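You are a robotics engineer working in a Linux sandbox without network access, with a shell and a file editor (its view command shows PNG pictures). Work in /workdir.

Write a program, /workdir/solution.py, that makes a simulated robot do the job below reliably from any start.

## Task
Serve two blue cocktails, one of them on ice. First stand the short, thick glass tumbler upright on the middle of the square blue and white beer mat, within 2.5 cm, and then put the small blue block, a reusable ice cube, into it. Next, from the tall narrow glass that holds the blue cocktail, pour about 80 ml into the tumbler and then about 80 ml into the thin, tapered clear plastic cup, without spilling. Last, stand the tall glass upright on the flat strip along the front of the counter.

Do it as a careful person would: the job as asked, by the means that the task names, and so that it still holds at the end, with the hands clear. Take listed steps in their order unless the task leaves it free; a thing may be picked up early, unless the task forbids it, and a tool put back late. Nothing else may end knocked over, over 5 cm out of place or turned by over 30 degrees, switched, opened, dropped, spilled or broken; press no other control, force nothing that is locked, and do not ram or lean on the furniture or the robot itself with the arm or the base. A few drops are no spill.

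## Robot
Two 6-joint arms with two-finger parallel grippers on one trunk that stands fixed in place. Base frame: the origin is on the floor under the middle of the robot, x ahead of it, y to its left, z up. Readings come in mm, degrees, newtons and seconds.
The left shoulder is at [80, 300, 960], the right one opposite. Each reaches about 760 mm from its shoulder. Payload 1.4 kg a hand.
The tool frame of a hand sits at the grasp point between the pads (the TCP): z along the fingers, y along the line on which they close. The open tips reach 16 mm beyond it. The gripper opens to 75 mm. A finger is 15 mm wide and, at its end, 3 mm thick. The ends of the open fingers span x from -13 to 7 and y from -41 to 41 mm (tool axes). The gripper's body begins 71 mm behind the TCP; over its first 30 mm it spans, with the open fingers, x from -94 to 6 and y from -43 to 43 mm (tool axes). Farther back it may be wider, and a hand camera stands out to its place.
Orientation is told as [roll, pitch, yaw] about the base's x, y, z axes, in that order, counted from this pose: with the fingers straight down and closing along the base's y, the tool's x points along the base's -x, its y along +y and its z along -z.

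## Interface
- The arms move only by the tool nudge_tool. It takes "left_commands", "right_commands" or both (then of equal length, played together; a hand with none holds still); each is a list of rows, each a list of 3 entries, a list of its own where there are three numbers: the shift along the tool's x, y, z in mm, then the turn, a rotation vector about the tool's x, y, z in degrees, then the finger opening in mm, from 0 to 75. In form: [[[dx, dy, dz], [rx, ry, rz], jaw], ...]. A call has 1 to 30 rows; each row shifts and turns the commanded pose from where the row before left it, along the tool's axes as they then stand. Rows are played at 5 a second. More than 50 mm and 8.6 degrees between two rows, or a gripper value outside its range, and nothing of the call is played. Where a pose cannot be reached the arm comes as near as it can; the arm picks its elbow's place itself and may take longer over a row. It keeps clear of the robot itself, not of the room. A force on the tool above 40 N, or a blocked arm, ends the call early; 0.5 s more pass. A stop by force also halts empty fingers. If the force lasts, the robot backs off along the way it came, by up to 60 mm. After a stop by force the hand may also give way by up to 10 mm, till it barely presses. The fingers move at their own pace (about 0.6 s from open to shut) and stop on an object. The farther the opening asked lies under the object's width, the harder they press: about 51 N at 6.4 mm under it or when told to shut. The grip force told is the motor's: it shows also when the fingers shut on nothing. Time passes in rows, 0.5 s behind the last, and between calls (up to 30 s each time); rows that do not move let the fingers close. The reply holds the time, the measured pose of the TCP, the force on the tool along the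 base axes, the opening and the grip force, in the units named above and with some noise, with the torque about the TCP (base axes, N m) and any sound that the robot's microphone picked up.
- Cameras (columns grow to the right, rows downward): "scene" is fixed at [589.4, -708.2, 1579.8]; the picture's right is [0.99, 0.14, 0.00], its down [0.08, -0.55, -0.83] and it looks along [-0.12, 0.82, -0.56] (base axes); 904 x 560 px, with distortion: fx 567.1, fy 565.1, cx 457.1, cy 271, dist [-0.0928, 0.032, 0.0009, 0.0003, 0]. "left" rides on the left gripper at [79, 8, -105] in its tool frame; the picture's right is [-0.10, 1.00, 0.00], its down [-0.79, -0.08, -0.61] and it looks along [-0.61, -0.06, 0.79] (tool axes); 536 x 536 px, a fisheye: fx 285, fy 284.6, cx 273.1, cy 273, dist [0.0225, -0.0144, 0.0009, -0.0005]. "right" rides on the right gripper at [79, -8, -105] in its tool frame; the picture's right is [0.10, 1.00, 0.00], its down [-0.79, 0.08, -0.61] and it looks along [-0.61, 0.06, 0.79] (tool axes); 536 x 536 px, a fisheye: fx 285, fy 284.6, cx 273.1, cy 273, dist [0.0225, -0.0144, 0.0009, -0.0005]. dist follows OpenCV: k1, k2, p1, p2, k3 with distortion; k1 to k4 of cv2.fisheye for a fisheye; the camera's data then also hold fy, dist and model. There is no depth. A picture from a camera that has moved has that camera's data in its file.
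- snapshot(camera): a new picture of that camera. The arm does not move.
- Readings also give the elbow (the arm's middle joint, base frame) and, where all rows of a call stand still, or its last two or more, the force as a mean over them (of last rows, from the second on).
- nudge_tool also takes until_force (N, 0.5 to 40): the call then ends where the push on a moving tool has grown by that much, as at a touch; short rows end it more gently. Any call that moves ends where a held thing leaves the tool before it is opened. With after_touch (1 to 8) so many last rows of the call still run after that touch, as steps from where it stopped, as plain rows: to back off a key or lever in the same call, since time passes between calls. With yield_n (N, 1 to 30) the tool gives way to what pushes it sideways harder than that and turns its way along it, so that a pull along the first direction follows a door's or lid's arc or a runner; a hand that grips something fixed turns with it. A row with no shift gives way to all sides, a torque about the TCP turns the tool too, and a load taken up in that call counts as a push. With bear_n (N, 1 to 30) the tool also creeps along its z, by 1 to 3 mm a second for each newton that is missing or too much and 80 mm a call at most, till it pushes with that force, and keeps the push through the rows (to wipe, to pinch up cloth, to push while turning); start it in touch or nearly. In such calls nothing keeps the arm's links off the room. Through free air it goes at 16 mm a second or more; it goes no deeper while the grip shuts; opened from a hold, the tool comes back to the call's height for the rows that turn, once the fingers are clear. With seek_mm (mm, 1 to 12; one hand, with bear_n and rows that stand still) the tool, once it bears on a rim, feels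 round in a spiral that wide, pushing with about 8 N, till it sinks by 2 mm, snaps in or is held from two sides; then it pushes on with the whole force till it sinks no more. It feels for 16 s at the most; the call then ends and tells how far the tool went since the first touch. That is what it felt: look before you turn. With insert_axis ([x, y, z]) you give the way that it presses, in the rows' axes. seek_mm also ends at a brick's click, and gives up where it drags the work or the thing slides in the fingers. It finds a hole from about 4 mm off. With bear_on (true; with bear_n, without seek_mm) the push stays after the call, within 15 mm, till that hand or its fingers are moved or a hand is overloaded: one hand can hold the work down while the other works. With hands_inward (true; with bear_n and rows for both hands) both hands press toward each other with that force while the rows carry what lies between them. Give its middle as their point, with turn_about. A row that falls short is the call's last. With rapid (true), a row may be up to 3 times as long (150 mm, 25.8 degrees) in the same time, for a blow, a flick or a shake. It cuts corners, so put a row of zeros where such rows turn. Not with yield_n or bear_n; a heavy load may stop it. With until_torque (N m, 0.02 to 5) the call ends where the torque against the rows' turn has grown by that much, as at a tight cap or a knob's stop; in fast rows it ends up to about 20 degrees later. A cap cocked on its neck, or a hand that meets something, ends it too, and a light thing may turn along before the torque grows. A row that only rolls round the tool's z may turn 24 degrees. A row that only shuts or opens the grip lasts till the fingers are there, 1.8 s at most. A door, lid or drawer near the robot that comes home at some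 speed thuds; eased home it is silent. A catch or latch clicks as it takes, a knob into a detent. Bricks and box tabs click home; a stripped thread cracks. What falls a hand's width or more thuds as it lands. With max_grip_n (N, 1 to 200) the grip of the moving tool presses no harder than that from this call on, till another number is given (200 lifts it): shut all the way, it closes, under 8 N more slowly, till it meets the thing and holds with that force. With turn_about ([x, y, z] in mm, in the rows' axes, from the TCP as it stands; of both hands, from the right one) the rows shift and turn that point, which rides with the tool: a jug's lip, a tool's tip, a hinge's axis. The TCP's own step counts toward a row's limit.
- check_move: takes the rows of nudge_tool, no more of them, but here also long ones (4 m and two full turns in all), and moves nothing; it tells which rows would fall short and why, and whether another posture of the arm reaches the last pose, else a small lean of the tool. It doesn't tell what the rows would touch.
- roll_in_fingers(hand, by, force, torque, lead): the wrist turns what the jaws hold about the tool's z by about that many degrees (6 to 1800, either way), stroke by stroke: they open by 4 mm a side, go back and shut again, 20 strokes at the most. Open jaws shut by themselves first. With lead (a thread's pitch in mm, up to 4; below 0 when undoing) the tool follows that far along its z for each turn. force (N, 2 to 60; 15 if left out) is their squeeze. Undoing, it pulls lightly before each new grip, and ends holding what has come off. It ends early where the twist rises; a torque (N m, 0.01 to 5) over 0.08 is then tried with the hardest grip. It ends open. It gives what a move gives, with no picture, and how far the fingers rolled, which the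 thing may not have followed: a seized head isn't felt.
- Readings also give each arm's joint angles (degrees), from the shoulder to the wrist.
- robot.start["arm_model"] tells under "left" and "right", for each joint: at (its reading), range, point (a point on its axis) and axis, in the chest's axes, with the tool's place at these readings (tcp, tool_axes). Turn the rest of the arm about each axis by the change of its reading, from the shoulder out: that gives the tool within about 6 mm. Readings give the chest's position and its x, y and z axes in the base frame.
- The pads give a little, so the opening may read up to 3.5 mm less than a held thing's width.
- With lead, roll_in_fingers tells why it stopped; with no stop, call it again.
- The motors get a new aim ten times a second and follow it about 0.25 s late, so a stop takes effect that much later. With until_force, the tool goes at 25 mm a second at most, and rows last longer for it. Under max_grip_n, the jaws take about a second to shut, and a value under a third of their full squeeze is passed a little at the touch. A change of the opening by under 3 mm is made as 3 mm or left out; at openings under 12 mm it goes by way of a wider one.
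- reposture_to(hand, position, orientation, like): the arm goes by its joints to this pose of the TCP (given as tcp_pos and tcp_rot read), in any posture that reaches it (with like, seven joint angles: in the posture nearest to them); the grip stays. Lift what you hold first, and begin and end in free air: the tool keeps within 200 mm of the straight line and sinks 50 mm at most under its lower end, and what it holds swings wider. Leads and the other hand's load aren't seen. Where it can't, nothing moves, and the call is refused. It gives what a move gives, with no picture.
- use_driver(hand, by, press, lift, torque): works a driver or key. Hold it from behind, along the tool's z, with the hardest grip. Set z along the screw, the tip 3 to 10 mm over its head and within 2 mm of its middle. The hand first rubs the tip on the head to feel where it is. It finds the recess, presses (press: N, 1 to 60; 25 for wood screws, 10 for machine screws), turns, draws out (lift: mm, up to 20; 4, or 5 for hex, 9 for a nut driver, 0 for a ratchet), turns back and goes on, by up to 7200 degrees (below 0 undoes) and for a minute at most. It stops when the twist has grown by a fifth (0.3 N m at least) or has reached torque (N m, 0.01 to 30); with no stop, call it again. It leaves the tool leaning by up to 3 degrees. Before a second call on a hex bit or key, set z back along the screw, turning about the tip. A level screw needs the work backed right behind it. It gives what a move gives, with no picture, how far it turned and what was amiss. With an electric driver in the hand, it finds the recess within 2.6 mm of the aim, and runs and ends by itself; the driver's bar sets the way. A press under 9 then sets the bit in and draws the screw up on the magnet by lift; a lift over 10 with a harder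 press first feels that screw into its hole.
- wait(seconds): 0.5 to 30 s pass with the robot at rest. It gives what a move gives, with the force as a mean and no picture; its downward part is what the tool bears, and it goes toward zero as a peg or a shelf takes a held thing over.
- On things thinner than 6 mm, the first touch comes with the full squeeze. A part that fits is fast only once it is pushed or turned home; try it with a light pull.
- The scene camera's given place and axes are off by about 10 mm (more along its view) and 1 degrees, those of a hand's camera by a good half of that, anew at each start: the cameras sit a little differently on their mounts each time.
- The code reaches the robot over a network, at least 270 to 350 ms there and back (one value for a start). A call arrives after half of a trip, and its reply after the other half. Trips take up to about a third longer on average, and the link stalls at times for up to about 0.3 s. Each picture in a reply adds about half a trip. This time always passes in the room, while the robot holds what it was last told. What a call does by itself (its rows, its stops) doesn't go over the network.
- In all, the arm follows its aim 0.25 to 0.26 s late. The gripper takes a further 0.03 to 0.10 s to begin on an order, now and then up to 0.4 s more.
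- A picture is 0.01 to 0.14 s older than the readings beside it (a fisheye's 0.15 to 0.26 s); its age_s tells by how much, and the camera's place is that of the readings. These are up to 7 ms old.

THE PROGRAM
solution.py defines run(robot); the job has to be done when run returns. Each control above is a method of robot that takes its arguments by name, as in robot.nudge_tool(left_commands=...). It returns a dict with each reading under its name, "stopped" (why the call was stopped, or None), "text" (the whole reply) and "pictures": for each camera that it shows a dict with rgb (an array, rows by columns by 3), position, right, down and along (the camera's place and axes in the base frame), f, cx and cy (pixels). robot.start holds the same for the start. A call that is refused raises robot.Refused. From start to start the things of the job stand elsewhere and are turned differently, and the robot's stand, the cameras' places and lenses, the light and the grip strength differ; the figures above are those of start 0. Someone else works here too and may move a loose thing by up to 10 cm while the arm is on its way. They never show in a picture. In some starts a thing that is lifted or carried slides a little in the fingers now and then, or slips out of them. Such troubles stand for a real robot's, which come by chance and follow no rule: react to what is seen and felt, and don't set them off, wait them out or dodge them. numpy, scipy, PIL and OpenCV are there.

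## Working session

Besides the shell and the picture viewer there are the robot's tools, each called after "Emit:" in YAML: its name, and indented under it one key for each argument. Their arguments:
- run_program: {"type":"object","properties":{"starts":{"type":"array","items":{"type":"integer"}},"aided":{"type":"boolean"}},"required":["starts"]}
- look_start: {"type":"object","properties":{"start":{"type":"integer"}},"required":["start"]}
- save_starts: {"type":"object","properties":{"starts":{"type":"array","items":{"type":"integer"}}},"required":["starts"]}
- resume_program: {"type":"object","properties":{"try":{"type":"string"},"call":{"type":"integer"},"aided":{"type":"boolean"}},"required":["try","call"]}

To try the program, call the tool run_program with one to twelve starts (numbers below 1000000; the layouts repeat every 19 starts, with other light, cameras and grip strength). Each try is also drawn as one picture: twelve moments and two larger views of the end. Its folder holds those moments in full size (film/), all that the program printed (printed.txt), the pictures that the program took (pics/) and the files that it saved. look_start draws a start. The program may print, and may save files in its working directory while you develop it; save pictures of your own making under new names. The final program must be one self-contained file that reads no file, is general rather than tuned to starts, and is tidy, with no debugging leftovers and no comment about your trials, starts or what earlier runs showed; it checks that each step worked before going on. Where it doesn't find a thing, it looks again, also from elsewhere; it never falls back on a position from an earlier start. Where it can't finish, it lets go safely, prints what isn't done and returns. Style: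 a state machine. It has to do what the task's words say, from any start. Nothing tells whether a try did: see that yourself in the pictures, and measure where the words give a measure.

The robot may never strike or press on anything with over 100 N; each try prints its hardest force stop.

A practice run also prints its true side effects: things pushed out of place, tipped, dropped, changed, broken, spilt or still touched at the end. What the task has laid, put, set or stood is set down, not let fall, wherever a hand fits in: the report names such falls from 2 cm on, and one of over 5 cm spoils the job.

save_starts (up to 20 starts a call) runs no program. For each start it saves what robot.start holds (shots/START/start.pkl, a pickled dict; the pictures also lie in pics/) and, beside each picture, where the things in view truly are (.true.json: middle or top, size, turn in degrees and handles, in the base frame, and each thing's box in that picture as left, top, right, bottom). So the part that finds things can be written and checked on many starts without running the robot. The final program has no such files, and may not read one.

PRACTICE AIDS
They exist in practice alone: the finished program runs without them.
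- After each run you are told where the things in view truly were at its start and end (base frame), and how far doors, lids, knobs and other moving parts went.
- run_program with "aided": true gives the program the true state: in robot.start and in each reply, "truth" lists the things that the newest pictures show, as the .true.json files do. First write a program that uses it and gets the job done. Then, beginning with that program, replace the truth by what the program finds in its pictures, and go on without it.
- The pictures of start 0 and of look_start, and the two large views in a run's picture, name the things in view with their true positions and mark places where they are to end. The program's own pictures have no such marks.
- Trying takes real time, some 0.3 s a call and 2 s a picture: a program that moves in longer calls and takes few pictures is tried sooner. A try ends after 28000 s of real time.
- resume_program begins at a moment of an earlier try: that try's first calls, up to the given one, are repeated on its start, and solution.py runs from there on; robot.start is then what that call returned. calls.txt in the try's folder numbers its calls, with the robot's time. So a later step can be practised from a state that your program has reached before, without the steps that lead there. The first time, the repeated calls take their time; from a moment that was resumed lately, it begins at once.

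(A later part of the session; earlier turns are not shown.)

```bash
cd /workdir && cat src/h_plan.py src/i_level.py
```

```text
# ---------------------------------------------------------------- planning

GLASS_PITCH, GLASS_GRIP = 75.0, 88.0   # the tool's pitch on the tall glass, and the height at which it takes it
WEDGE = 17.5                           # the pitch at which a finger's two edges slope alike
LIFT = 30.0
OPENINGS = {"tumbler": 36.0, "cube": 62.0, "glass": 75.0}


class Grasp(NamedTuple):
    merit: float
    hand: Hand
    pose: tuple
    ready: tuple   # the pose from which it is approached
    load: Load


class Pour(NamedTuple):
    """A way to tip the tall glass over a vessel."""
    target: str
    rim: np.ndarray    # the middle of its rim when this was planned
    direction: float   # the bearing in which the glass tips
    azimuth: float     # the fingers' bearing while it is upright

    def holds(self, world):
        return flat_distance(self.rim, world.top(self.target)) < 25

    def poses(self, world, load, tilts):
        """The tool's poses for some tilts. The lip stays short of the vessel's middle and clear of its rim."""
        rim, ahead, angles = world.top(self.target), heading(self.direction), np.radians(tilts)
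        forward = np.interp(tilts, [0, 42], [-75, -11])
        height = np.maximum(np.interp(tilts, [0, 42, 55, 70, 80], [195, 58, 44, 33, 28]),
                            COUNTER + 25 + GLASS.height * np.cos(angles) - rim[2])
        upright = load.upright(self.azimuth)
        lip = load.foot + GLASS.height * load.axes[:, 2] + GLASS.ring * ahead @ upright
        axes = Rotation.from_rotvec(angles[:, None] * np.cross(UP, ahead)).as_matrix() @ upright
        return rim + forward[:, None] * ahead + height[:, None] * UP - axes @ lip, axes


def retreat(name, axes):
    """The way from a grasp to where the open fingers are well clear of the thing."""
    if name == "glass":
        return 10 * UP - 65 * np.cross(axes[..., 1], UP)
    return 60 * UP + 0 * axes[..., 1]


def grasp_poses(name, place, radial):
    """Positions, axes and pitches of the tool for the ways to take a thing, from about the bearing `radial`."""
    if name == "glass":
        azimuth, pitch = combinations(radial + np.arange(-60, 61, 7.5), [GLASS_PITCH])
        return place[:3] + GLASS_GRIP * UP + 0 * heading(azimuth), attitude(azimuth, pitch), pitch
    if name == "tumbler":   # pinched by its wall
        azimuth, pitch, side = combinations(radial + np.arange(-60, 61, 12), (25, 35, 45, 52, 60), (-1, 1))
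        depth, aside, reach = 2 + 22 * np.cos(np.radians(pitch)), 37.5 * side, 0.7
    else:                   # by its top, so that it can be lowered far into the tumbler
        azimuth, pitch = combinations(place[3] + np.arange(4) * 90, (17, 24, 30, 35, 40, 44, 48, 52, 56))
        depth, aside, reach = np.full(len(pitch), 10.0), 0 * pitch, 2.0
    ahead = np.minimum(reach * depth * np.tan(np.radians(pitch - WEDGE)), 12)
    tips = (place[:3] + (SHAPES[name].height - depth)[:, None] * UP + aside[:, None] * heading(azimuth + 90)
            + ahead[:, None] * heading(azimuth))
    axes = attitude(azimuth, pitch)
    return tips - 16 * axes[..., 2], axes, pitch


class Planner:
    """Chooses poses and ways that the arms can reach and that keep clear of everything on the map."""

    def __init__(self, world):
        self.world, self.random = world, np.random.default_rng(0)

    def clearance(self, hand, positions, axes, opening, load=None, ignore=()):
        middles, radii = hand.body(positions, axes, opening)
        if load:
            middles = np.concatenate([middles, posed(load.hull(), positions, axes)], -2)
            radii = np.r_[radii, np.zeros(len(load.hull()))]
        return (np.minimum(self.world.gaps(middles, ignore), middles[..., 2] - self.world.floor()) - radii).min(-1)

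    def comfort(self, hand, positions, axes, opening, load=None, ignore=(), standing=False):
        """How well the hand can take each pose: up to 10, and below 0 if it can't. A `standing` load is let be."""
        clearance = self.clearance(hand, positions, axes, opening, None if standing else load, ignore)
        return np.minimum(np.minimum(hand.ease(positions, axes, load) - 2, (clearance - 6) / 2), 10)

    def grasp(self, hands, name, onward):
        """The best grasp on a thing, or None. onward(hand, load) tells how comfortably the job can go on from it."""
        place, opening, best, known = self.world.places[name], OPENINGS[name], None, {}
        for hand in hands:
            positions, axes, pitches = grasp_poses(name, place, bearing(place[:3] - hand.arm.base))
            ready = positions + retreat(name, axes)
            comforts = np.min([self.comfort(hand, at, axes, opening, ignore=[name]) for at in (positions, ready)], 0)
            for i in np.flatnonzero(comforts > 0):
                load = Load(name, (place[:3] - positions[i]) @ axes[i], axes[i].T @ turn([0, 0, place[3]]),
                            pitches[i], 0.0)
                kind = (hand.name, *np.round(load.foot))
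                if kind not in known:
                    known[kind] = onward(hand, load)
                comfort = min(comforts[i], known[kind], hand.ease(positions[i] + LIFT * UP, axes[i], load) - 2)
                swing = np.linalg.norm(turn_vector(hand.aim[1].T @ axes[i]))
                merit = min(comfort, 6) + 0.2 * comfort - 0.2 * pitches[i] - 0.02 * swing
                if comfort > 0 and (best is None or merit > best.merit):
                    best = Grasp(merit, hand, (positions[i], axes[i]), (ready[i], axes[i]), load)
        return best

    def placing(self, hand, load, feet, ignore=()):
        """The best pose for standing a load with its foot at one of `feet`, and how comfortable that is."""
        which, swing = combinations(np.arange(len(feet)), np.arange(-70, 71, 7))
        feet, ignore = np.array(feet)[which.astype(int)], [load.name, *ignore]
        axes = load.upright(bearing(feet - hand.arm.base) + swing)
        positions, opening = feet - axes @ load.foot, OPENINGS[load.name]
        comforts = np.min([self.comfort(hand, positions, axes, opening, load, ignore, standing=True),
                           self.comfort(hand, positions + LIFT * UP, axes, opening, load, ignore, standing=True),
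                           self.comfort(hand, positions + retreat(load.name, axes), axes, opening, None, ignore)], 0)
        turning = np.abs((bearing(axes[..., 1]) - bearing(hand.aim[1][:, 1]) + 180) % 360 - 180)
        i = np.argmax(comforts - 0.02 * np.abs(swing) - 0.02 * turning
                      - 0.01 * np.linalg.norm(positions - hand.aim[0], axis=1))
        return (positions[i], axes[i]), comforts[i]

    def free_spots(self, name, xs, ys):
        """The places of a grid on the counter where a thing would stand well clear of the others and the mat."""
        spots = np.stack(combinations(xs, ys, [COUNTER]), 1)
        gaps = np.minimum(self.world.gaps(spots, [name]),
                          np.linalg.norm(spots - self.world.places["mat"][:3], axis=1) - MAT.radius + 20)
        return spots[gaps > SHAPES[name].radius + 45]

    def pour(self, hand, load, target):
        """The best way to pour into a vessel, and how comfortable that is."""
        rim, tilts, best = self.world.top(target), np.array([0, 15, 30, 42, 55, 70, 84]), None
        radial = bearing(rim - hand.arm.base)
        for swing, aside in zip(*combinations(np.arange(-60, 61, 10), (-76, -68, -60, 60, 68, 76))):
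            pour = Pour(target, rim, radial + swing + aside, radial + swing)
            positions, axes = pour.poses(self.world, load, tilts)
            comfort = hand.ease(positions, axes, load).min() - 2
            if comfort > 0:
                others = self.clearance(hand, positions, axes, 62, load, ["glass", target])
                comfort = min(comfort, 10, (others.min() - 6) / 2)
            merit = comfort - 0.02 * abs(swing) - 0.1 * abs(abs(aside) - 66)
            if best is None or (comfort > 0, merit) > (best[2] > 0, best[0]):
                best = merit, pour, comfort
        return best[1:]

    def sights(self, hand, positions, axes, name, place):
        """For many poses of a hand: the share of a thing's outline in its camera's sight, how far and how steeply."""
        shape, frame = SHAPES[name], turn([0, 0, place[3]])
        eyes = positions + axes @ hand.mount[0]
        points = posed(shape.outline((eyes[0] - place[:3]) @ frame)[0][::5], place[:3], frame)
        pixels, view = hand.pixels((points - positions[:, None]) @ axes), hand.blank
        seen = hand.masked(view, hand.opening, hand.load).sees(pixels) & view.sees(pixels + 0.1 * (pixels - view.middle))
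        lines = points[:, None] + np.linspace(0.1, 0.9, 7)[:, None] * (eyes[:, None] - points)[:, :, None]
        seen &= self.world.gaps(lines, [name]).min(-1) > -6
        rays = eyes - place[:3] - shape.height * UP
        distances = np.linalg.norm(rays, axis=1)
        return seen.mean(1), distances, np.degrees(np.arcsin(rays[:, 2] / distances))

    def vantage(self, hand, name, place, near, count=1200):
        """A pose, `near` itself if that will do, from which the hand's camera shows a thing well, and its cost."""
        shape, draw = SHAPES[name], self.random.uniform
        azimuth = bearing(place[:3] - hand.arm.base) + draw(-45, 45, count)
        if hand.load:   # the camera looks up from under the fingers, so a hand that is nearly level has to nod
            axes = hand.load.upright(azimuth) @ turn([0, max(hand.load.pitch - 55, 0), 0])
        else:
            axes = attitude(azimuth, draw(15, 65, count))
        steep = np.radians(draw(shape.lowest_view + 4, 65, count))[:, None]
        away = np.sin(steep) * UP - np.cos(steep) * heading(azimuth + draw(-40, 40, count))
        eyes = place[:3] + shape.height * UP + draw(150, shape.farthest_view - 40, count)[:, None] * away
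        positions = eyes - axes @ hand.mount[0]
        positions, axes = np.concatenate([[near[0]], positions]), np.concatenate([[near[1]], axes])
        reached = hand.ease(positions, axes, hand.load) > 2
        if not reached.any():
            return None, np.inf
        positions, axes = positions[reached], axes[reached]
        travel = np.linalg.norm(positions - near[0], axis=1) / 120 + np.linalg.norm(axes - near[1], axis=(1, 2))
        comforts = self.comfort(hand, positions, axes, hand.opening, hand.load)
        shares, distances, slopes = self.sights(hand, positions, axes, name, place)
        costs = (travel + np.maximum(distances - 220, 0) / 50 + np.maximum(shape.lowest_view + 12 - slopes, 0) / 6
                 + 7 * (1 - shares) - (comforts + 3 * (travel == 0)) / 4)
        costs[(comforts < 5 * (travel > 0)) | (shares < 0.65) | (slopes < shape.lowest_view)
              | (distances > shape.farthest_view - 30)] = np.inf
        i = np.argmin(costs)
        return (positions[i], axes[i]), costs[i]

    def route(self, hand, goal, count=150):
        """Poses that lead the hand to `goal` within its reach and with room to spare."""
        start, draw = hand.aim, self.random.uniform
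        frames = blend([start, goal], np.array([0.0, 1.0]), np.linspace(0, 1, 101))[1]
        marks = np.linspace(0, 3, 31)
        mixing = np.stack([np.interp(marks, np.arange(4), corner) for corner in np.eye(4)], 1)
        best = -np.inf, None
        for boldness in (0.0, 0.5, 1.0, 1.0, 1.5):
            n = count if boldness else 1
            shares = np.stack([np.zeros(n), draw(0, 0.4, n), draw(0.6, 1, n), np.ones(n)], 1)
            corners = start[0] + shares[..., None] * (goal[0] - start[0])
            outward = unit((corners[:, 1:3] - hand.arm.base) * [1, 1, 0])
            corners[:, 1:3] += boldness * (draw(-10, 170, (n, 2, 1)) * UP + draw(-140, 60, (n, 2, 1)) * outward
                                           + draw(-50, 50, (n, 2, 1)) * np.cross(UP, outward))
            shares[:, 1:3] = np.clip(shares[:, 1:3] + boldness * draw(-0.4, 0.4, (n, 2)), 0, 1)
            positions, axes = mixing @ corners, frames[np.rint(100 * shares @ mixing.T).astype(int)]
            eases = hand.ease(positions, axes, hand.load)
            lengths = np.linalg.norm(np.diff(corners, axis=1), axis=2).sum(1)
            reached = np.flatnonzero(eases.min(1) > min(1, eases[0, 0] - 0.5))
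            if not len(reached):
                continue
            clearances = self.clearance(hand, positions[reached], axes[reached], hand.opening, hand.load)
            ends = [np.minimum(clearances[:, [k]], 30) + 0.25 * np.linalg.norm(positions[reached] - pose[0], axis=2)
                    for k, pose in ((0, start), (-1, goal))]
            shortfalls = (np.minimum(np.minimum(*ends), 30) - clearances).max(1)
            merits = -shortfalls - 0.015 * lengths[reached]
            k = np.argmax(merits)
            if merits[k] > best[0] and shortfalls[k] < 12:
                best = merits[k], [(positions[reached[k], j], axes[reached[k], j]) for j in (10, 20)]
                if shortfalls[k] < 3:
                    break
        if best[1] is None:
            raise Setback(f"the {hand.name} hand has no free way")
        return [*best[1], goal]


# ---------------------------------------------------------------- the tall glass in the fingers

GLASS_FLOOR = 13.3                                        # the thickness of its bottom
LEVELS = np.arange(GLASS_FLOOR, GLASS.height, 0.25)
BORES = np.linspace(27.45, 30.0, len(LEVELS))             # its inner radius at each level
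VOLUMES = np.cumsum(np.pi * BORES ** 2) * 0.25 / 1000     # ml up to each level
BORE = 29.0


def capacity(tilts):
    """The most ml that the tall glass holds at some tilts."""
    dry = np.clip((BORES[-1] - (GLASS.height - LEVELS) / np.tan(np.radians(tilts))[..., None]) / BORES, -1, 1)
    return (np.arccos(dry) - dry * np.sqrt(1 - dry ** 2)) @ BORES ** 2 * 0.25 / 1000


def glass_weight(volume):
    return 3.2 + 0.0098 * volume


def brimming_tilt(volume):
    """The tilt at which the tall glass just holds a volume."""
    tilts = np.linspace(89, 10, 159)
    return float(np.interp(volume, capacity(tilts), tilts))


def wall(angles, heights):
    """Points on the outside of the tall glass, which widens a little towards its rim."""
    angles, heights = np.broadcast_arrays(np.asarray(angles, float), np.asarray(heights, float))
    radii = np.interp(heights, [0, GLASS.height], [29.2, GLASS.radius])
    return radii[..., None] * heading(angles) + heights[..., None] * UP


def disc_edges(eye, height, index, normal=UP):
    """Where the near and the far edge of a disc in the tall glass show on its wall, through matter of some index."""
    span, radius = np.radians(np.linspace(-55, 55, 28)), GLASS.ring
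    away, level = np.hypot(eye[..., :1], eye[..., 1:2]), eye[..., 2:]
    distances = np.sqrt(away ** 2 + radius ** 2 - 2 * away * radius * np.cos(span))
    bend = np.arcsin(away * np.sin(span) / distances / index)
    angles = bearing(eye)[..., None] + np.degrees(span)
    near, far = (height - BORE * heading(a) @ normal / normal[2] for a in (angles, angles + 180 - 2 * np.degrees(bend)))
    return wall(angles, near), wall(angles, level + (far - level) / (1 + 2 * BORE * np.cos(bend) / index / distances))


def glass_curves(eye):
    """The edges of the tall glass's floor and foot, its rim and its sides, as seen from many places."""
    facing, half = bearing(eye)[:, None], np.degrees(np.arccos(GLASS.ring / np.hypot(eye[:, :1], eye[:, 1:2])))
    return np.stack([*disc_edges(eye, GLASS_FLOOR, 1.35), *disc_edges(eye, 0.0, 1.5),
                     GLASS.ring * heading(facing + np.linspace(50, 300, 28)) + (GLASS.height - 0.5) * UP,
                     *(wall(facing + side * half, np.linspace(3, 140, 28)) for side in (-1, 1))], 1)


class CloseUp:
    """A view, posed in tool axes, of the tall glass in or between the fingers."""

    def __init__(self, view):
        self.view = view
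        logs = np.log(cv2.GaussianBlur(view.rgb, (0, 0), 0.7) + 12)
        self.tint = cv2.GaussianBlur(logs @ np.float32([-1, 0.5, 0.5]), (0, 0), 0.8)
        right, down = (cv2.Sobel(logs, -1, *order, scale=1 / 8) for order in ((1, 0), (0, 1)))
        xx, xy, yy = (cv2.GaussianBlur(part.mean(2), (0, 0), 1.2) for part in (right ** 2, right * down, down ** 2))
        self.grain = np.array([xx - yy, 2 * xy]) / (xx + yy + 0.03 ** 2)

    def follow(self, curves, foot, axes):
        """For curves on the glass: how well an edge runs along each, and how much bluer it is below than above."""
        pixels = self.view.project(posed(curves, foot, axes).astype(np.float32))
        normals = across(np.gradient(pixels, axis=-2))
        x, y = np.moveaxis(normals, -1, 0)
        edges = sample(self.grain[0], pixels) * (x * x - y * y) + sample(self.grain[1], pixels) * 2 * x * y
        steps = sample(self.tint, pixels + 2.5 * normals) - sample(self.tint, pixels - 2.5 * normals)
        return edges.mean(-1), np.clip(steps / 0.15, -1, 1).mean(-1)

    def locate(self, load, play, random):
        """The load as the picture shows it, and how well. `play` is how far it may be off: see `ways`."""
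        closing, upright = np.eye(3)[1], load.axes[:, 2]
        ways = np.array([upright, np.cross(closing, upright), closing])   # three shifts; turns about the last two
        mean, spread = np.zeros(5), np.diag(play ** 2)
        for count in (3000, 1500, 800, 500, 500, 500, 500):
            guesses = random.multivariate_normal(mean, spread, count)
            turns = Rotation.from_rotvec(guesses[:, 3:] @ ways[1:], degrees=True).as_matrix()
            feet, axes = turns @ load.foot + guesses[:, :3] @ ways, turns @ load.axes
            eyes = np.einsum("ni,nij->nj", self.view.position - feet, axes)
            edges, steps = self.follow(glass_curves(eyes), feet[:, None], axes[:, None])
            scores = edges @ [0.12, 0.1, 0.13, 0.1, 0.25, 0.15, 0.15] - 0.3 * steps[:, 0]
            best = np.argsort(0.01 * np.sum((guesses / play) ** 2, 1) - scores)[:40]
            mean, spread = guesses[best].mean(0), 1.5 * np.cov(guesses[best].T) + np.diag((play / 60) ** 2)
        k = best[0]
        return load._replace(foot=feet[k], axes=axes[k]), float(scores[k])

    def volume(self, load, up, bounds, expected):
        """The ml in the glass, from the edges of the cocktail's surface, and how well these show."""
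        eye, up, scores = (self.view.position - load.foot) @ load.axes, up @ load.axes, []
        possible = (VOLUMES > max(bounds[0], 17)) & (VOLUMES < bounds[1])
        levels, volumes = LEVELS[possible], VOLUMES[possible]
        for tilts in zip(*combinations(*[(-2.4, -1.2, 0, 1.2, 2.4)] * 2)):
            curves = np.stack(disc_edges(eye, levels[:, None], 1.35, turn([*tilts, 0]) @ up), 1)
            edges, steps = self.follow(curves, load.foot, load.axes)
            scores.append(edges @ [0.6, 0.4] + steps @ [0.4, 0.1] - 0.008 * np.sum(np.square(tilts)))
        scores = np.max(scores, 0)
        surprise = 0 if expected is None else np.minimum(((volumes - expected) / 40) ** 2, 1)
        k = np.argmax(scores + 0.004 * levels - 0.2 * surprise)   # edges behind the glass show low down only
        return float(volumes[k]), float(scores[k])
```

```bash
cd /workdir && cat src/j_crew.py
```

```text
# ---------------------------------------------------------------- looking, taking and setting down

class Crew:
    """The two hands and the scene camera, with what they do for more than one step of the job."""

    HELD_WIDTHS = {"tumbler": (0.8, 14.0), "cube": (39.0, 50.0), "glass": (55.0, 67.0)}
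    FAINT, CLEAR = 0.55, 0.72   # how well a thing must show where it is expected, and elsewhere

    def __init__(self, robot):
        self.hands = [Hand(robot, "left", 1), Hand(robot, "right", -1)]
        self.scene = SceneCamera(robot)
        self.world = Map([self.scene, *self.hands])
        self.planner = Planner(self.world)
        self.hand = self.hands[1]   # the one at work; the other is parked
        self.weights = {name: shape.weight for name, shape in SHAPES.items()}
        self.origin = None          # where its load stood

    # -- going about

    @staticmethod
    def rest(hand):
        return np.array([311.0, 367.0 * hand.side, 1075.0]), attitude(15 * hand.side, 25)

    def go(self, pose):
        hand = self.hand
        if np.linalg.norm(pose[0] - hand.aim[0]) + 100 * np.linalg.norm(pose[1] - hand.aim[1]) < 0.5:
            return
        if hand.load:
            hand.move(self.planner.route(hand, pose), 110.0, 25.0, weight=self.weights[hand.load.name])
            self.check_hold()
        else:
            hand.move(self.planner.route(hand, pose), 170.0, 35.0, weight=0.0, trim=np.zeros(6))

    def park(self):
        self.go(self.rest(self.hand))

    def use(self, hand):
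        if hand is not self.hand:
            self.park()
            self.hand = hand

    # -- looking

    def spot(self, view, name, region, least, expected=None):
        """Seeks a thing in a region of a view and enters it on the map. Returns whether it was found."""
        world, shape, clean = self.world, SHAPES[name], copy.copy(view)
        others = world.places.keys() - {name, "mat"}
        clean.usable = view.usable.copy()
        for other in others - {"cube"}:
            ring = view.project(world.places[other][:3] + SHAPES[other].outline(None)[0])
            cv2.polylines(clean.usable, [np.rint(ring).astype(np.int32)], True, 0, 5)
            if name == "mat":
                clean.hide(view.project(world.places[other][:3] + 0.9 * SHAPES[other].hull()), 0)
        lifts, leeway = (shape.lifts, 30) if view.fisheye else ((0,), 55 if shape.height < 50 else 35)
        for sighting in find(clean, shape, region, lifts, leeway, expected):
            crowded = name != "mat" and any(flat_distance(sighting.place, world.places[other])
                                            < shape.radius + SHAPES[other].radius - 22 for other in others)
            if sighting.score >= least and not crowded and world.absorb(view, name, sighting):
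                return True
        return False

    def update(self, view, name):
        """Seeks a thing where the map has it, then farther off. Returns whether it was found."""
        place = self.world.places[name].copy()
        return (self.spot(view, name, around(place, min(25 + 2 * self.world.doubt(name), 70)), self.FAINT, place)
                or self.spot(view, name, around(place, 130), self.CLEAR))

    def glance(self):
        """Brings the map up to date from the scene camera. The cup is too faint for that."""
        view = self.scene.look()
        for name in SHAPES:
            if name != "cup" and name in self.world.places:
                self.update(view, name)
            elif name != "cup" and name not in self.world.confirmed:
                self.spot(view, name, WORK_AREA, 0.6)
        return view

    def observe(self, wanted=None):
        """Takes a picture with the hand at work and notes all that shows well. Returns it and the names found."""
        hand, world, found = self.hand, self.world, set()
        world.loosen(hand, 0.12)
        view = hand.look()
        position, axes = hand.pose()
        for name in [name for name in SHAPES if name in world.places]:
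            shape = SHAPES[name]
            share, distance, slope = self.planner.sights(hand, position[None], axes[None], name, world.places[name])
            shows = share > 0.6 and distance < shape.farthest_view - 10 and slope > shape.lowest_view
            if (shows or name == wanted) and self.update(view, name):
                found.add(name)
        world.confirmed |= found
        return view, found

    def inspect(self, name, near):
        """Looks at a thing from about a pose and, if it doesn't show, again from elsewhere. Returns the view."""
        for higher in (0, 70, 140):
            pose, cost = self.planner.vantage(self.hand, name, self.world.places[name], raised(near, higher))
            if cost < np.inf:
                self.go(pose)
                view, found = self.observe(name)
                if name in found:
                    return view
            self.glance()
        self.world.forget(name)
        raise Setback(f"the {name} can't be seen where it stood")

    def close_in(self, name, near):
        """Looks at a thing from about the pose that near() gives for it, till it is found where it was."""
        for _ in range(4):
            before = self.world.top(name)
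            view = self.inspect(name, near())
            if flat_distance(before, self.world.top(name)) < 25:
                return view
        raise Setback(f"the {name} doesn't stay put")

    def search(self, name, scene):
        """Looks for a thing from above: where the map has it, where the scene camera suggests, then all over."""
        shape, world, looked = SHAPES[name], self.world, []
        level = COUNTER + shape.foot
        guesses = [world.places[name].copy()] if name in world.places else []
        guesses += shape.candidates(scene, WORK_AREA, np.array([level]), 3)
        guesses += list(np.stack(combinations((690, 480), (-200, 0, 200, -400, 400), [level], [0]), 1))
        for guess in guesses:
            if any(flat_distance(guess, done) < 70 for done in looked):
                continue
            looked.append(guess)
            hands = [self.hand] if self.hand.load else self.hands
            options = [(*self.planner.vantage(hand, name, guess, hand.aim), hand) for hand in hands]
            pose, cost, hand = min(options, key=lambda option: option[1] + (option[2] is not self.hand))
            if cost < np.inf:
                self.use(hand)
                self.go(pose)
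                view, found = self.observe()
                if name not in found:
                    world.forget(name)
                if name in found or self.spot(view, name, around(guess, 130), self.CLEAR):
                    world.confirmed.add(name)
                    return
        raise Setback(f"the {name} can't be found")

    # -- taking and setting down

    def check_hold(self):
        if self.hand.lost_load():
            raise Setback(f"the {self.hand.load.name} slipped out")

    def choose_grasp(self, hands, name, onward):
        grasp = self.planner.grasp(hands, name, onward)
        if not grasp:
            raise Setback(f"the {name} can't be taken")
        return grasp

    def last_look(self, name):
        """Where a thing just before the open fingers stands, or None if it isn't about where the map has it."""
        hand, place = self.hand, self.world.places[name]
        if name == "glass":
            view, (position, axes) = hand.in_tool_axes(hand.look()), hand.pose()
            load = Load(name, (place[:3] - position) @ axes, axes.T, GLASS_PITCH, 0.0)
            load, score = CloseUp(view).locate(load, np.array([4, 6, 6, 2, 2.0]), self.planner.random)
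            seen = position + axes @ (load.foot + GLASS_GRIP * load.axes[:, 2])
            return np.r_[seen[:2], place[2:]] if score > 0.52 else None
        view, found = self.observe()
        if name not in found and fit(view, SHAPES[name], self.world.places[name]).score < 0.4:
            return None
        return self.world.places[name]

    def approach(self, name, onward):
        """Brings a hand to where it is ready to take a thing, and makes sure of the thing. Returns the grasp."""
        def ready():
            grasp = self.choose_grasp(self.hands, name, onward)
            self.use(grasp.hand)
            grasp.hand.grip(OPENINGS[name])
            return grasp.ready

        for _ in range(3):
            self.close_in(name, ready)
            grasp, planned = self.choose_grasp([self.hand], name, onward), self.world.top(name)
            self.go(grasp.ready)
            self.hand.settle()
            place = self.last_look(name)
            if place is not None and flat_distance(place, planned) < 12:
                self.world.places[name] = place
                return grasp._replace(pose=(grasp.pose[0] + self.world.top(name) - planned, grasp.pose[1]))
        raise Setback(f"the {name} doesn't show before the fingers")

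    def pick(self, name, onward):
        """Takes a thing and lifts it, with a grasp from which the job can go on (see Planner.grasp)."""
        grasp, world = self.approach(name, onward), self.world
        hand = grasp.hand
        hand.move([grasp.pose], speed=60.0)
        hand.settle(tries=2)
        position, axes = hand.pose()
        foot = (world.places[name][:3] - position) @ axes
        foot[1] = grasp.load.foot[1]
        width, (narrowest, widest) = hand.grip(0.0), self.HELD_WIDTHS[name]
        if not narrowest < width < widest:
            hand.grip(OPENINGS[name])
            hand.move([grasp.ready], speed=60.0)
            raise Setback(f"the fingers missed the {name}")
        hand.load = grasp.load._replace(foot=foot, width=width)
        hand.centre = hand.load.centre()
        self.origin = world.places.pop(name)[:3]
        world.loosen(hand, 0.2)
        hand.move([raised(grasp.pose, LIFT)], speed=30.0, weight=self.weights[name])
        self.check_hold()
        hand.settle(4.0, 2.0, tries=2)

    def set_down(self, pose):
        """Stands the load down at a pose of the tool, lets go and draws back."""
        hand, name = self.hand, self.hand.load.name
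        self.go(raised(pose, LIFT))
        hand.settle(3.0, 1.5, tries=2)
        hand.move([raised(pose, 6)], speed=40.0)
        hand.settle(3.0, 1.5, tries=1)
        hand.move([raised(pose, -6)], speed=15.0, weight=0.0, trim=np.zeros(6))
        self.check_hold()
        position, axes = hand.pose()
        hand.grip(OPENINGS[name])
        self.world.put(name, np.r_[position + axes @ hand.load.foot, bearing(axes @ hand.load.axes[:, 0])], 6.0)
        self.unload()
        hand.move([(position, axes), (position + retreat(name, axes), axes)], speed=60.0)

    def unload(self):
        self.hand.load = None
        self.world.loosen(self.hand, 0.2)

    def stand_at(self, spots, least=0.0):
        """Stands the load on the handiest of some spots, if that is comfortable enough."""
        pose, comfort = self.planner.placing(self.hand, self.hand.load, spots) if len(spots) else (None, -np.inf)
        if comfort < least:
            raise Setback(f"there is no place for the {self.hand.load.name}")
        self.set_down(pose)
```

```bash
cd /workdir && cat src/k_job.py dev/devlog.py dev/e6.py
```

```text
# ---------------------------------------------------------------- the job

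class Job:
    """The state machine. Each state is a method that returns the next state, or None at the end."""

    SERVING = 80.0   # ml
    STEPS, SETBACKS = 80, 10   # after so many of either, the job is given up

    def __init__(self, robot):
        self.robot, self.crew = robot, Crew(robot)
        self.world, self.planner = self.crew.world, self.crew.planner
        self.strip = None                           # an x that lies well on the counter's front strip
        self.shifts = 0                             # how often a thing was moved to make room
        self.iced = self.glass_stood = False
        self.served = {"tumbler": 0.0, "cup": 0.0}  # ml
        self.volume = None                          # ml in the tall glass
        self.pour = None                            # the way to pour into the vessel that is next
        self.lag = 1.8                              # tilt that a pour needs beyond the reckoned one
        self.tipped = None                          # the tool's axes at the steepest of a pour not yet gauged

    def run(self):
        state, steps, setbacks = self.prepare, 0, 0
        while state and setbacks < self.SETBACKS + 3:
            steps += 1
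            try:
                state = state() if steps < self.STEPS and setbacks < self.SETBACKS else self.give_up()
            except (Setback, self.robot.Refused) as setback:
                print(f"Setback: {setback}")
                state, setbacks = self.recover, setbacks + 1
        for step in self.undone():
            print(f"Not done: {step}")

    # -- what is left to do

    def off_mat(self):
        places = self.world.places
        return flat_distance(places["tumbler"], places["mat"]) if {"tumbler", "mat"} <= places.keys() else np.inf

    def thirsty(self):
        return [name for name, served in self.served.items() if served < self.SERVING - 7]

    def undone(self):
        return (["standing the tumbler on the mat"] * (self.off_mat() > 20)
                + ["putting the ice cube into the tumbler"] * (not self.iced)
                + [f"pouring into the {name}" for name in self.thirsty()]
                + ["standing the tall glass on the strip"] * (not self.glass_stood))

    def choose(self):
        """The first step that isn't done."""
        load = self.crew.hand.load
        if self.world.confirmed != SHAPES.keys():
            return self.survey
        if load and load.name == "glass":
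            if self.tipped is not None:
                return self.gauge_glass
            return self.aim_pour if self.iced and self.thirsty() else self.stand_glass
        if load:
            return self.place_tumbler if load.name == "tumbler" else self.lower_cube
        if self.off_mat() > 14:
            return self.take_tumbler
        if not self.iced:
            return self.take_cube
        return self.take_glass if self.thirsty() or not self.glass_stood else self.finish

    # -- states

    def prepare(self):
        for hand in self.crew.hands:
            position, axes = hand.aim
            hand.move([(at_height(position, max(position[2], 1000)), axes), self.crew.rest(hand)])
            hand.calibrate()
        return self.survey

    def survey(self):
        scene = self.crew.glance()
        for name in ("glass", "tumbler", "mat", "cube", "cup"):
            if name not in self.world.confirmed:
                self.crew.search(name, scene)
        if self.strip is None:
            self.strip = np.mean([self.world.places[name][0] for name in ("glass", "tumbler", "mat", "cube")])
        return self.choose()

    def take(self, name, onward):
        """Picks a thing up; where that can't be done, first moves the tall glass away or the thing nearer."""
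        crew, planner, places = self.crew, self.planner, self.world.places
        crew.glance()
        if planner.grasp(crew.hands, name, onward):
            return crew.pick(name, onward)
        spots = planner.free_spots(name, [self.strip - 40, self.strip], np.arange(-120, 121, 30))
        if name != "glass":
            glass = places.pop("glass")
            if planner.grasp(crew.hands, name, onward):
                spots = planner.free_spots("glass", [self.strip], np.arange(-480, 121, 30))
                spots = spots[[min(flat_distance(spot, places[k]) for k in (name, "mat")) > 200 for spot in spots]]
                name = "glass"
            places["glass"] = glass
        self.shifts += 1
        if not len(spots) or self.shifts > 4:
            raise Setback(f"no room can be made with the {name}")
        crew.pick(name, lambda hand, load: planner.placing(hand, load, spots)[1])
        crew.stand_at(spots)

    def take_tumbler(self):
        self.take("tumbler", lambda hand, load: self.planner.placing(hand, load, [self.world.top("mat")])[1])
        return self.choose()

    def place_tumbler(self):
        crew, hand = self.crew, self.crew.hand
        crew.close_in("mat", lambda: raised(self.planner.placing(hand, hand.load, [self.world.top("mat")])[0], LIFT))
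        crew.stand_at([self.world.top("mat")])
        crew.inspect("tumbler", hand.aim)
        return self.choose()

    def cube_placing(self, hand, load):
        return self.planner.placing(hand, load, [self.world.top("tumbler") - 45 * UP], ["tumbler"])

    def take_cube(self):
        self.take("cube", lambda hand, load: self.cube_placing(hand, load)[1])
        return self.choose()

    def lower_cube(self):
        crew, hand = self.crew, self.crew.hand
        view = crew.close_in("tumbler", lambda: raised(self.cube_placing(hand, hand.load)[0], 65))
        hand.locate_load(view)
        (_, axes), comfort = self.cube_placing(hand, hand.load)
        if comfort < -1.5:
            crew.stand_at(self.planner.free_spots("cube", [self.strip - 40, self.strip], np.arange(-240, 241, 30)))
            return self.choose()
        hover = self.world.top("tumbler") + 12 * UP - axes @ hand.load.foot, axes
        crew.go(raised(hover, 6))
        hand.move([hover], speed=40.0)
        hand.settle(1.5, 1.2)
        opening = hand.load.width + 7
        depth = self.room_for_fingers(hover, opening)
        for share in (0.5, 1.0):
            hand.move([raised(hover, -share * depth)], speed=35.0)
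            crew.check_hold()
            if hand.error()[0][2] < -12:
                hand.move([raised(hover, 6)], speed=40.0)
                raise Setback("the cube caught on the rim")
            hand.settle(2.0, 2.0, tries=int(share < 1))
        hand.grip(opening)
        crew.unload()
        hand.move([raised(hover, 6)], speed=60.0, weight=0.0, trim=np.zeros(6))
        hand.grip(OPENINGS["cube"])
        return self.check_ice

    def check_ice(self):
        """Looks whether the tumbler's inside is blue; if not, the cube has to be found again."""
        crew, pose = self.crew, self.crew.hand.aim
        for higher in (0, 50, 100):
            view = crew.inspect("tumbler", raised(pose, higher))
            inside = np.stack(combinations((-9, 0, 9), (-9, 0, 9), (28, 38, 48)), 1)
            pixels = view.project(self.world.places["tumbler"][None, :3] + inside)
            if np.mean(view.sees(pixels) & (sample(view.channels["blue"], pixels) > 0.15)) > 0.6:
                self.iced = True
                self.world.confirmed.add("cube")
                break
        else:
            self.world.forget("cube")
        return self.choose()

    def room_for_fingers(self, pose, opening):
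        """How far the tool can sink from a pose before the fingers meet the tumbler's rim or the cube its floor."""
        layers = FINGER.reshape(-1, 6, 3)
        points = np.linspace(layers[:-1], layers[1:], 12).reshape(-1, 3)
        points = posed(both_fingers(points, opening), *pose) - self.world.top("tumbler")
        to_floor = (pose[0] + pose[1] @ self.crew.hand.load.foot)[2] - COUNTER - 18
        return min(points[np.hypot(points[:, 0], points[:, 1]) > 35.5, 2].min(), to_floor)

    def take_glass(self):
        def onward(hand, load):
            comforts = [self.planner.pour(hand, load, name)[1] for name in self.thirsty()] + [10]
            return min(comforts[0], max(min(comforts), 1))

        self.take("glass", onward)
        self.glass_stood = False
        return self.choose()

    def aim_pour(self):
        """Plans the next pour and makes sure that its vessel stands where the plan has it."""
        hand, target = self.crew.hand, self.thirsty()[0]
        self.pour, comfort = self.planner.pour(hand, hand.load, target)
        if comfort <= 0:
            return self.stand_glass
        self.crew.inspect(target, self.beside_vessel())
        return self.gauge_glass if self.pour.holds(self.world) else self.aim_pour

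    def beside_vessel(self):
        positions, axes = self.pour.poses(self.world, self.crew.hand.load, np.zeros(1))
        return positions[0], axes[0]

    def gauge_glass(self):
        """Before and after each pour: how the glass sits in the fingers and how much has left it."""
        volume, load, target = self.read_level(), self.crew.hand.load, self.pour.target
        poured = self.tipped is not None
        if poured or self.served[target]:
            self.served[target] += self.volume - volume
        if poured:
            self.lag = np.clip(load.tilt(self.tipped) - brimming_tilt(volume), -3, 7)
        self.volume, self.tipped, self.crew.weights["glass"] = volume, None, glass_weight(volume)
        if poured or target not in self.thirsty() or not self.pour.holds(self.world):
            return self.choose()
        askew = abs(load.foot @ load.axes[:, 2] + GLASS_GRIP) > 16 or np.linalg.norm(load.lean()) > 9
        return self.stand_glass if askew else self.tip_glass

    def read_level(self):
        """The ml in the glass. A reading counts if it is as expected or agrees with one from another height."""
        crew, hand, readings = self.crew, self.crew.hand, []
        for higher in (0, 35, 70, 105):
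            crew.go(raised(self.beside_vessel(), higher))
            close_up = CloseUp(hand.in_tool_axes(crew.observe()[0]))
            load, score = close_up.locate(hand.load, np.array([9, 4, 1.5, 1.5, 6]), self.planner.random)
            if score < 0.55:
                continue
            hand.load, hand.centre = load, load.centre()
            bounds, expected = self.likely_volume()
            volume, score = close_up.volume(load, UP @ hand.pose()[1], bounds, expected)
            if score < 0.42:
                continue
            alike = [reading for reading in readings if abs(reading - volume) < 6]
            if alike or expected is not None and abs(volume - expected) < 8:
                return np.mean([volume, *alike])
            readings.append(volume)
        raise Setback("the level in the glass can't be read")

    def likely_volume(self):
        """The bounds of what the glass can hold now, and what it most likely holds."""
        if self.volume is None:
            return (120, 320), None
        if self.tipped is None:
            return (self.volume - 20, self.volume + 20), self.volume
        tilt = max(self.crew.hand.load.tilt(self.tipped) - self.lag, 1)
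        return (0, self.volume + 12), min(self.volume, capacity(tilt))

    def tip_glass(self):
        """Tips the glass briskly to the brink, slowly on and back. The first pour stays well short of a serving."""
        crew, hand, served = self.crew, self.crew.hand, self.served[self.pour.target]
        portion = self.SERVING + 1 - served - (28 if served < 25 else 0)
        tilt = min(brimming_tilt(self.volume - portion) + self.lag, 87)

        def sweep(end, rate, **options):
            start = hand.load.tilt(hand.aim[1])
            tilts = np.linspace(start, end, 2 + int(abs(end - start) / 4))[1:]
            hand.move(list(zip(*self.pour.poses(self.world, hand.load, tilts))), 110.0, rate, **options)
            crew.check_hold()

        crew.go(self.beside_vessel())
        trim, self.tipped = hand.trim, hand.pose()[1]
        try:
            sweep(brimming_tilt(self.volume) + self.lag - 6, 22.0)
            hand.settle(3.0, 1.0, tries=2)
            sweep(tilt, 4.0, weight=glass_weight(self.volume - portion))
            hand.reading = self.robot.wait(seconds=2.0)
            self.tipped = hand.pose()[1]
        finally:
            sweep(0, 25.0, trim=trim)
        return self.gauge_glass

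    def stand_glass(self):
        crew = self.crew
        crew.glance()
        ys = np.arange(-480, 241, 30) if not self.thirsty() else np.arange(-90, 91, 30)
        crew.stand_at(self.planner.free_spots("glass", [self.strip - 20, self.strip, self.strip + 20], ys))
        crew.inspect("glass", crew.hand.aim)
        self.glass_stood = not self.thirsty()
        return self.choose()

    def finish(self):
        self.crew.park()
        self.crew.glance()
        return self.choose() if self.off_mat() > 20 else None

    def recover(self):
        """After a setback: if the load is gone, lifts the hand clear and looks for it."""
        crew, hand = self.crew, self.crew.hand
        hand.reading = self.robot.wait(seconds=0.5)
        if hand.lost_load():
            name = hand.load.name
            self.world.forget(name)
            crew.unload()
            hand.move([raised(hand.aim, 40)], speed=60.0, weight=0.0, trim=np.zeros(6))
            hand.grip(OPENINGS[name])
            if name == "cube" and flat_distance(hand.aim[0], self.world.top("tumbler")) < 70:
                return self.check_ice
        return self.choose()

    def give_up(self):
        crew, load = self.crew, self.crew.hand.load
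        self.world.confirmed = set(SHAPES)
        if load and not crew.hand.lost_load():
            crew.stand_at([crew.origin], -np.inf)
        crew.unload()
        crew.park()


def run(robot):
    Job(robot).run()


import pickle, time as _time, traceback
LOG = []
np.set_printoptions(precision=1, suppress=True, linewidth=200)
NM = {'tumbler': 'tumbler', 'glass': 'tall glass', 'cup': 'plastic cup', 'mat': 'beer mat', 'cube': 'small block'}
JOB = []
class Rec:
    def __init__(s, robot):
        s.r = robot; s.start = robot.start; s.Refused = robot.Refused; s.tag = ''; s.truth = {}; s.n = 0; s.t = 0; s.stack = []
        s.add('start', {}, robot.start)
    def add(s, name, kw, r):
        d = {k: (v if k != 'pictures' else {c: {a: b for a, b in pc.items() if a != 'rgb'} for c, pc in v.items()}) for k, v in r.items()}
        d['call'] = name; d['kw'] = kw; d['tag'] = '/'.join(s.stack); d['n'] = s.n; s.t = r.get('time', s.t)
        if JOB:
            d['hands'] = {h.name: dict(command=h.command, aim=h.aim, weight=h.weight, centre=h.centre, offsets=h.offsets.copy(), mount=h.mount, stated=h.stated_mount, trim=h.trim,
                                       load=h.load and tuple(h.load), opening=h.opening) for h in JOB[0].crew.hands}
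            d['places'] = {k: v.copy() for k, v in JOB[0].world.places.items()}; d['scene'] = JOB[0].crew.scene.offsets.copy(); d['volume'] = JOB[0].volume
        for t in r.get('truth', []):
            o = s.truth.get(t['name'])
            if o and JOB and t['name'] in NM.values() and flat_distance(o['centre'], t['centre']) > 8 and not any(h.load and NM[h.load.name] == t['name'] for h in JOB[0].crew.hands):
                say('  TRUTH moved', t['name'], np.array(o['centre']), '->', np.array(t['centre']))
            s.truth[t['name']] = t
        LOG.append(d)
    def __getattr__(s, name):
        def f(**kw):
            s.n += 1; r = getattr(s.r, name)(**kw); s.add(name, kw, r)
            if r.get('stopped'): say('STOPPED', r['stopped'])
            for k in r:
                if 'sound' in k or 'hear' in k: say(k, r[k])
            return r
        return f
def say(*a):
    print('#%d t%.0f' % (REC.n, REC.t), *a, file=NOTES, flush=True)
def wrap(cls, name, after=None, loud=False):
    f = getattr(cls, name)
    def g(self, *a, **k):
        REC.stack.append(name)
        if loud: say('==' if cls is Job else '--', name, *[x for x in a if isinstance(x, (str, float))])
        try:
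            r = f(self, *a, **k)
        except Setback as e:
            if not getattr(e, 'told', 0): say('SETBACK', e); e.told = 1
            raise
        finally:
            REC.stack.pop()
        if after: after(self, r, *a, **k)
        return r
    setattr(cls, name, g)
def tru(name):
    t = REC.truth.get(NM[name])
    return np.array([t['centre'][0], t['centre'][1], t['foot_top_z'][0]]) if t else np.zeros(3)
def a_absorb(w, r, view, name, s):
    if not r: return say('  REJECTED', name, s.place, s.tilt, s.score)
    say('  saw', getattr(view.eye, 'name', 'scene'), name, 'score %.2f' % s.score, 'z %.1f' % (s.place[2] - COUNTER - SHAPES[name].foot), 'tilt', s.tilt, 'd %.0f' % np.linalg.norm(view.position - s.place[:3]), 'map-true', (w.places[name][:3] - tru(name))[:2])
def a_spot(c, r, view, name, region, least, *a):
    if not r: say('  miss', getattr(view.eye, 'name', 'scene'), name, 'span %.0f' % np.ptp(np.array(region)[:, 0]))
def a_settle(h, r, *a, **k):
    say('  settled', h.name, 'at', h.aim[0].round(), 'err', *h.error(), 'trim', h.trim)
def a_pick(c, r, name, onward):
    say('  holds', name, c.hand.name, 'pitch', c.hand.load.pitch, 'az %.0f' % (bearing(c.hand.aim[1][:, 1]) - 90), 'width', c.hand.load.width, c.hand.width(), 'foot', c.hand.load.foot, 'offsets', c.hand.offsets)
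def instrument(robot):
    global REC, NOTES
    NOTES = open('notes.txt', 'w'); REC = Rec(robot)
    for n in 'prepare survey take_tumbler place_tumbler take_cube lower_cube check_ice take_glass aim_pour gauge_glass tip_glass stand_glass finish recover give_up'.split(): wrap(Job, n, loud=True)
    wrap(Map, 'absorb', a_absorb); wrap(Crew, 'spot', a_spot); wrap(Hand, 'settle', a_settle); wrap(Crew, 'pick', a_pick, True)
    for n in 'search inspect set_down'.split(): wrap(Crew, n, loud=True)
    wrap(Hand, 'calibrate', lambda h, r: say('  mount', h.name, r, h.mount[0] - h.stated_mount[0]))
    wrap(Hand, 'grip', lambda h, r, o: say('  grip', o, '->', r, 'err', *h.error()))
    for cls, n, f in EXTRA: wrap(cls, n, f)
    job = Job(REC); JOB.append(job)
    return job
EXTRA = [
    (Job, 'gauge_glass', lambda j, r, *a: say('  GAUGE', 'V %.1f' % j.volume, j.served, 'lag %.2f' % j.lag)),
    (CloseUp, 'volume', lambda c, r, *a: say('  level', r, 'bounds', a[2], 'expected', a[3])),
    (CloseUp, 'locate', lambda c, r, *a: say('  located %.2f' % r[1], 'shift', r[0].foot - a[0].foot, 'grip %.1f' % (-r[0].foot @ r[0].axes[:, 2]), 'lean', r[0].lean())),
    (Job, 'tip_glass', lambda j, r, *a: say('  TIP had %.2f' % j.crew.hand.load.tilt(j.tipped), 'plan', j.pour.direction - j.pour.azimuth, j.pour.azimuth)),
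    (Job, 'room_for_fingers', lambda j, r, *a: say('  depth', r)),
    (Job, 'check_ice', lambda j, r, *a: say('  iced', j.iced)),
    (Crew, 'last_look', lambda c, r, n: say('  last look', n, r if r is None else (r - c.world.places[n])[:2])),
    (Hand, 'locate_load', lambda h, r, *a: say('  load in hand', h.load.foot, h.load.lean())),
]
def finish_log():
    pickle.dump(LOG, open('log.pkl', 'wb'))
    if JOB: say('END', JOB[0].served, JOB[0].volume)


def run(robot):
    job = instrument(robot); Job.SETBACKS = 4; Job.STEPS = 55
    try:
        job.run()
    except Exception:
        traceback.print_exc(); say(traceback.format_exc())
    finally:
        finish_log()
```

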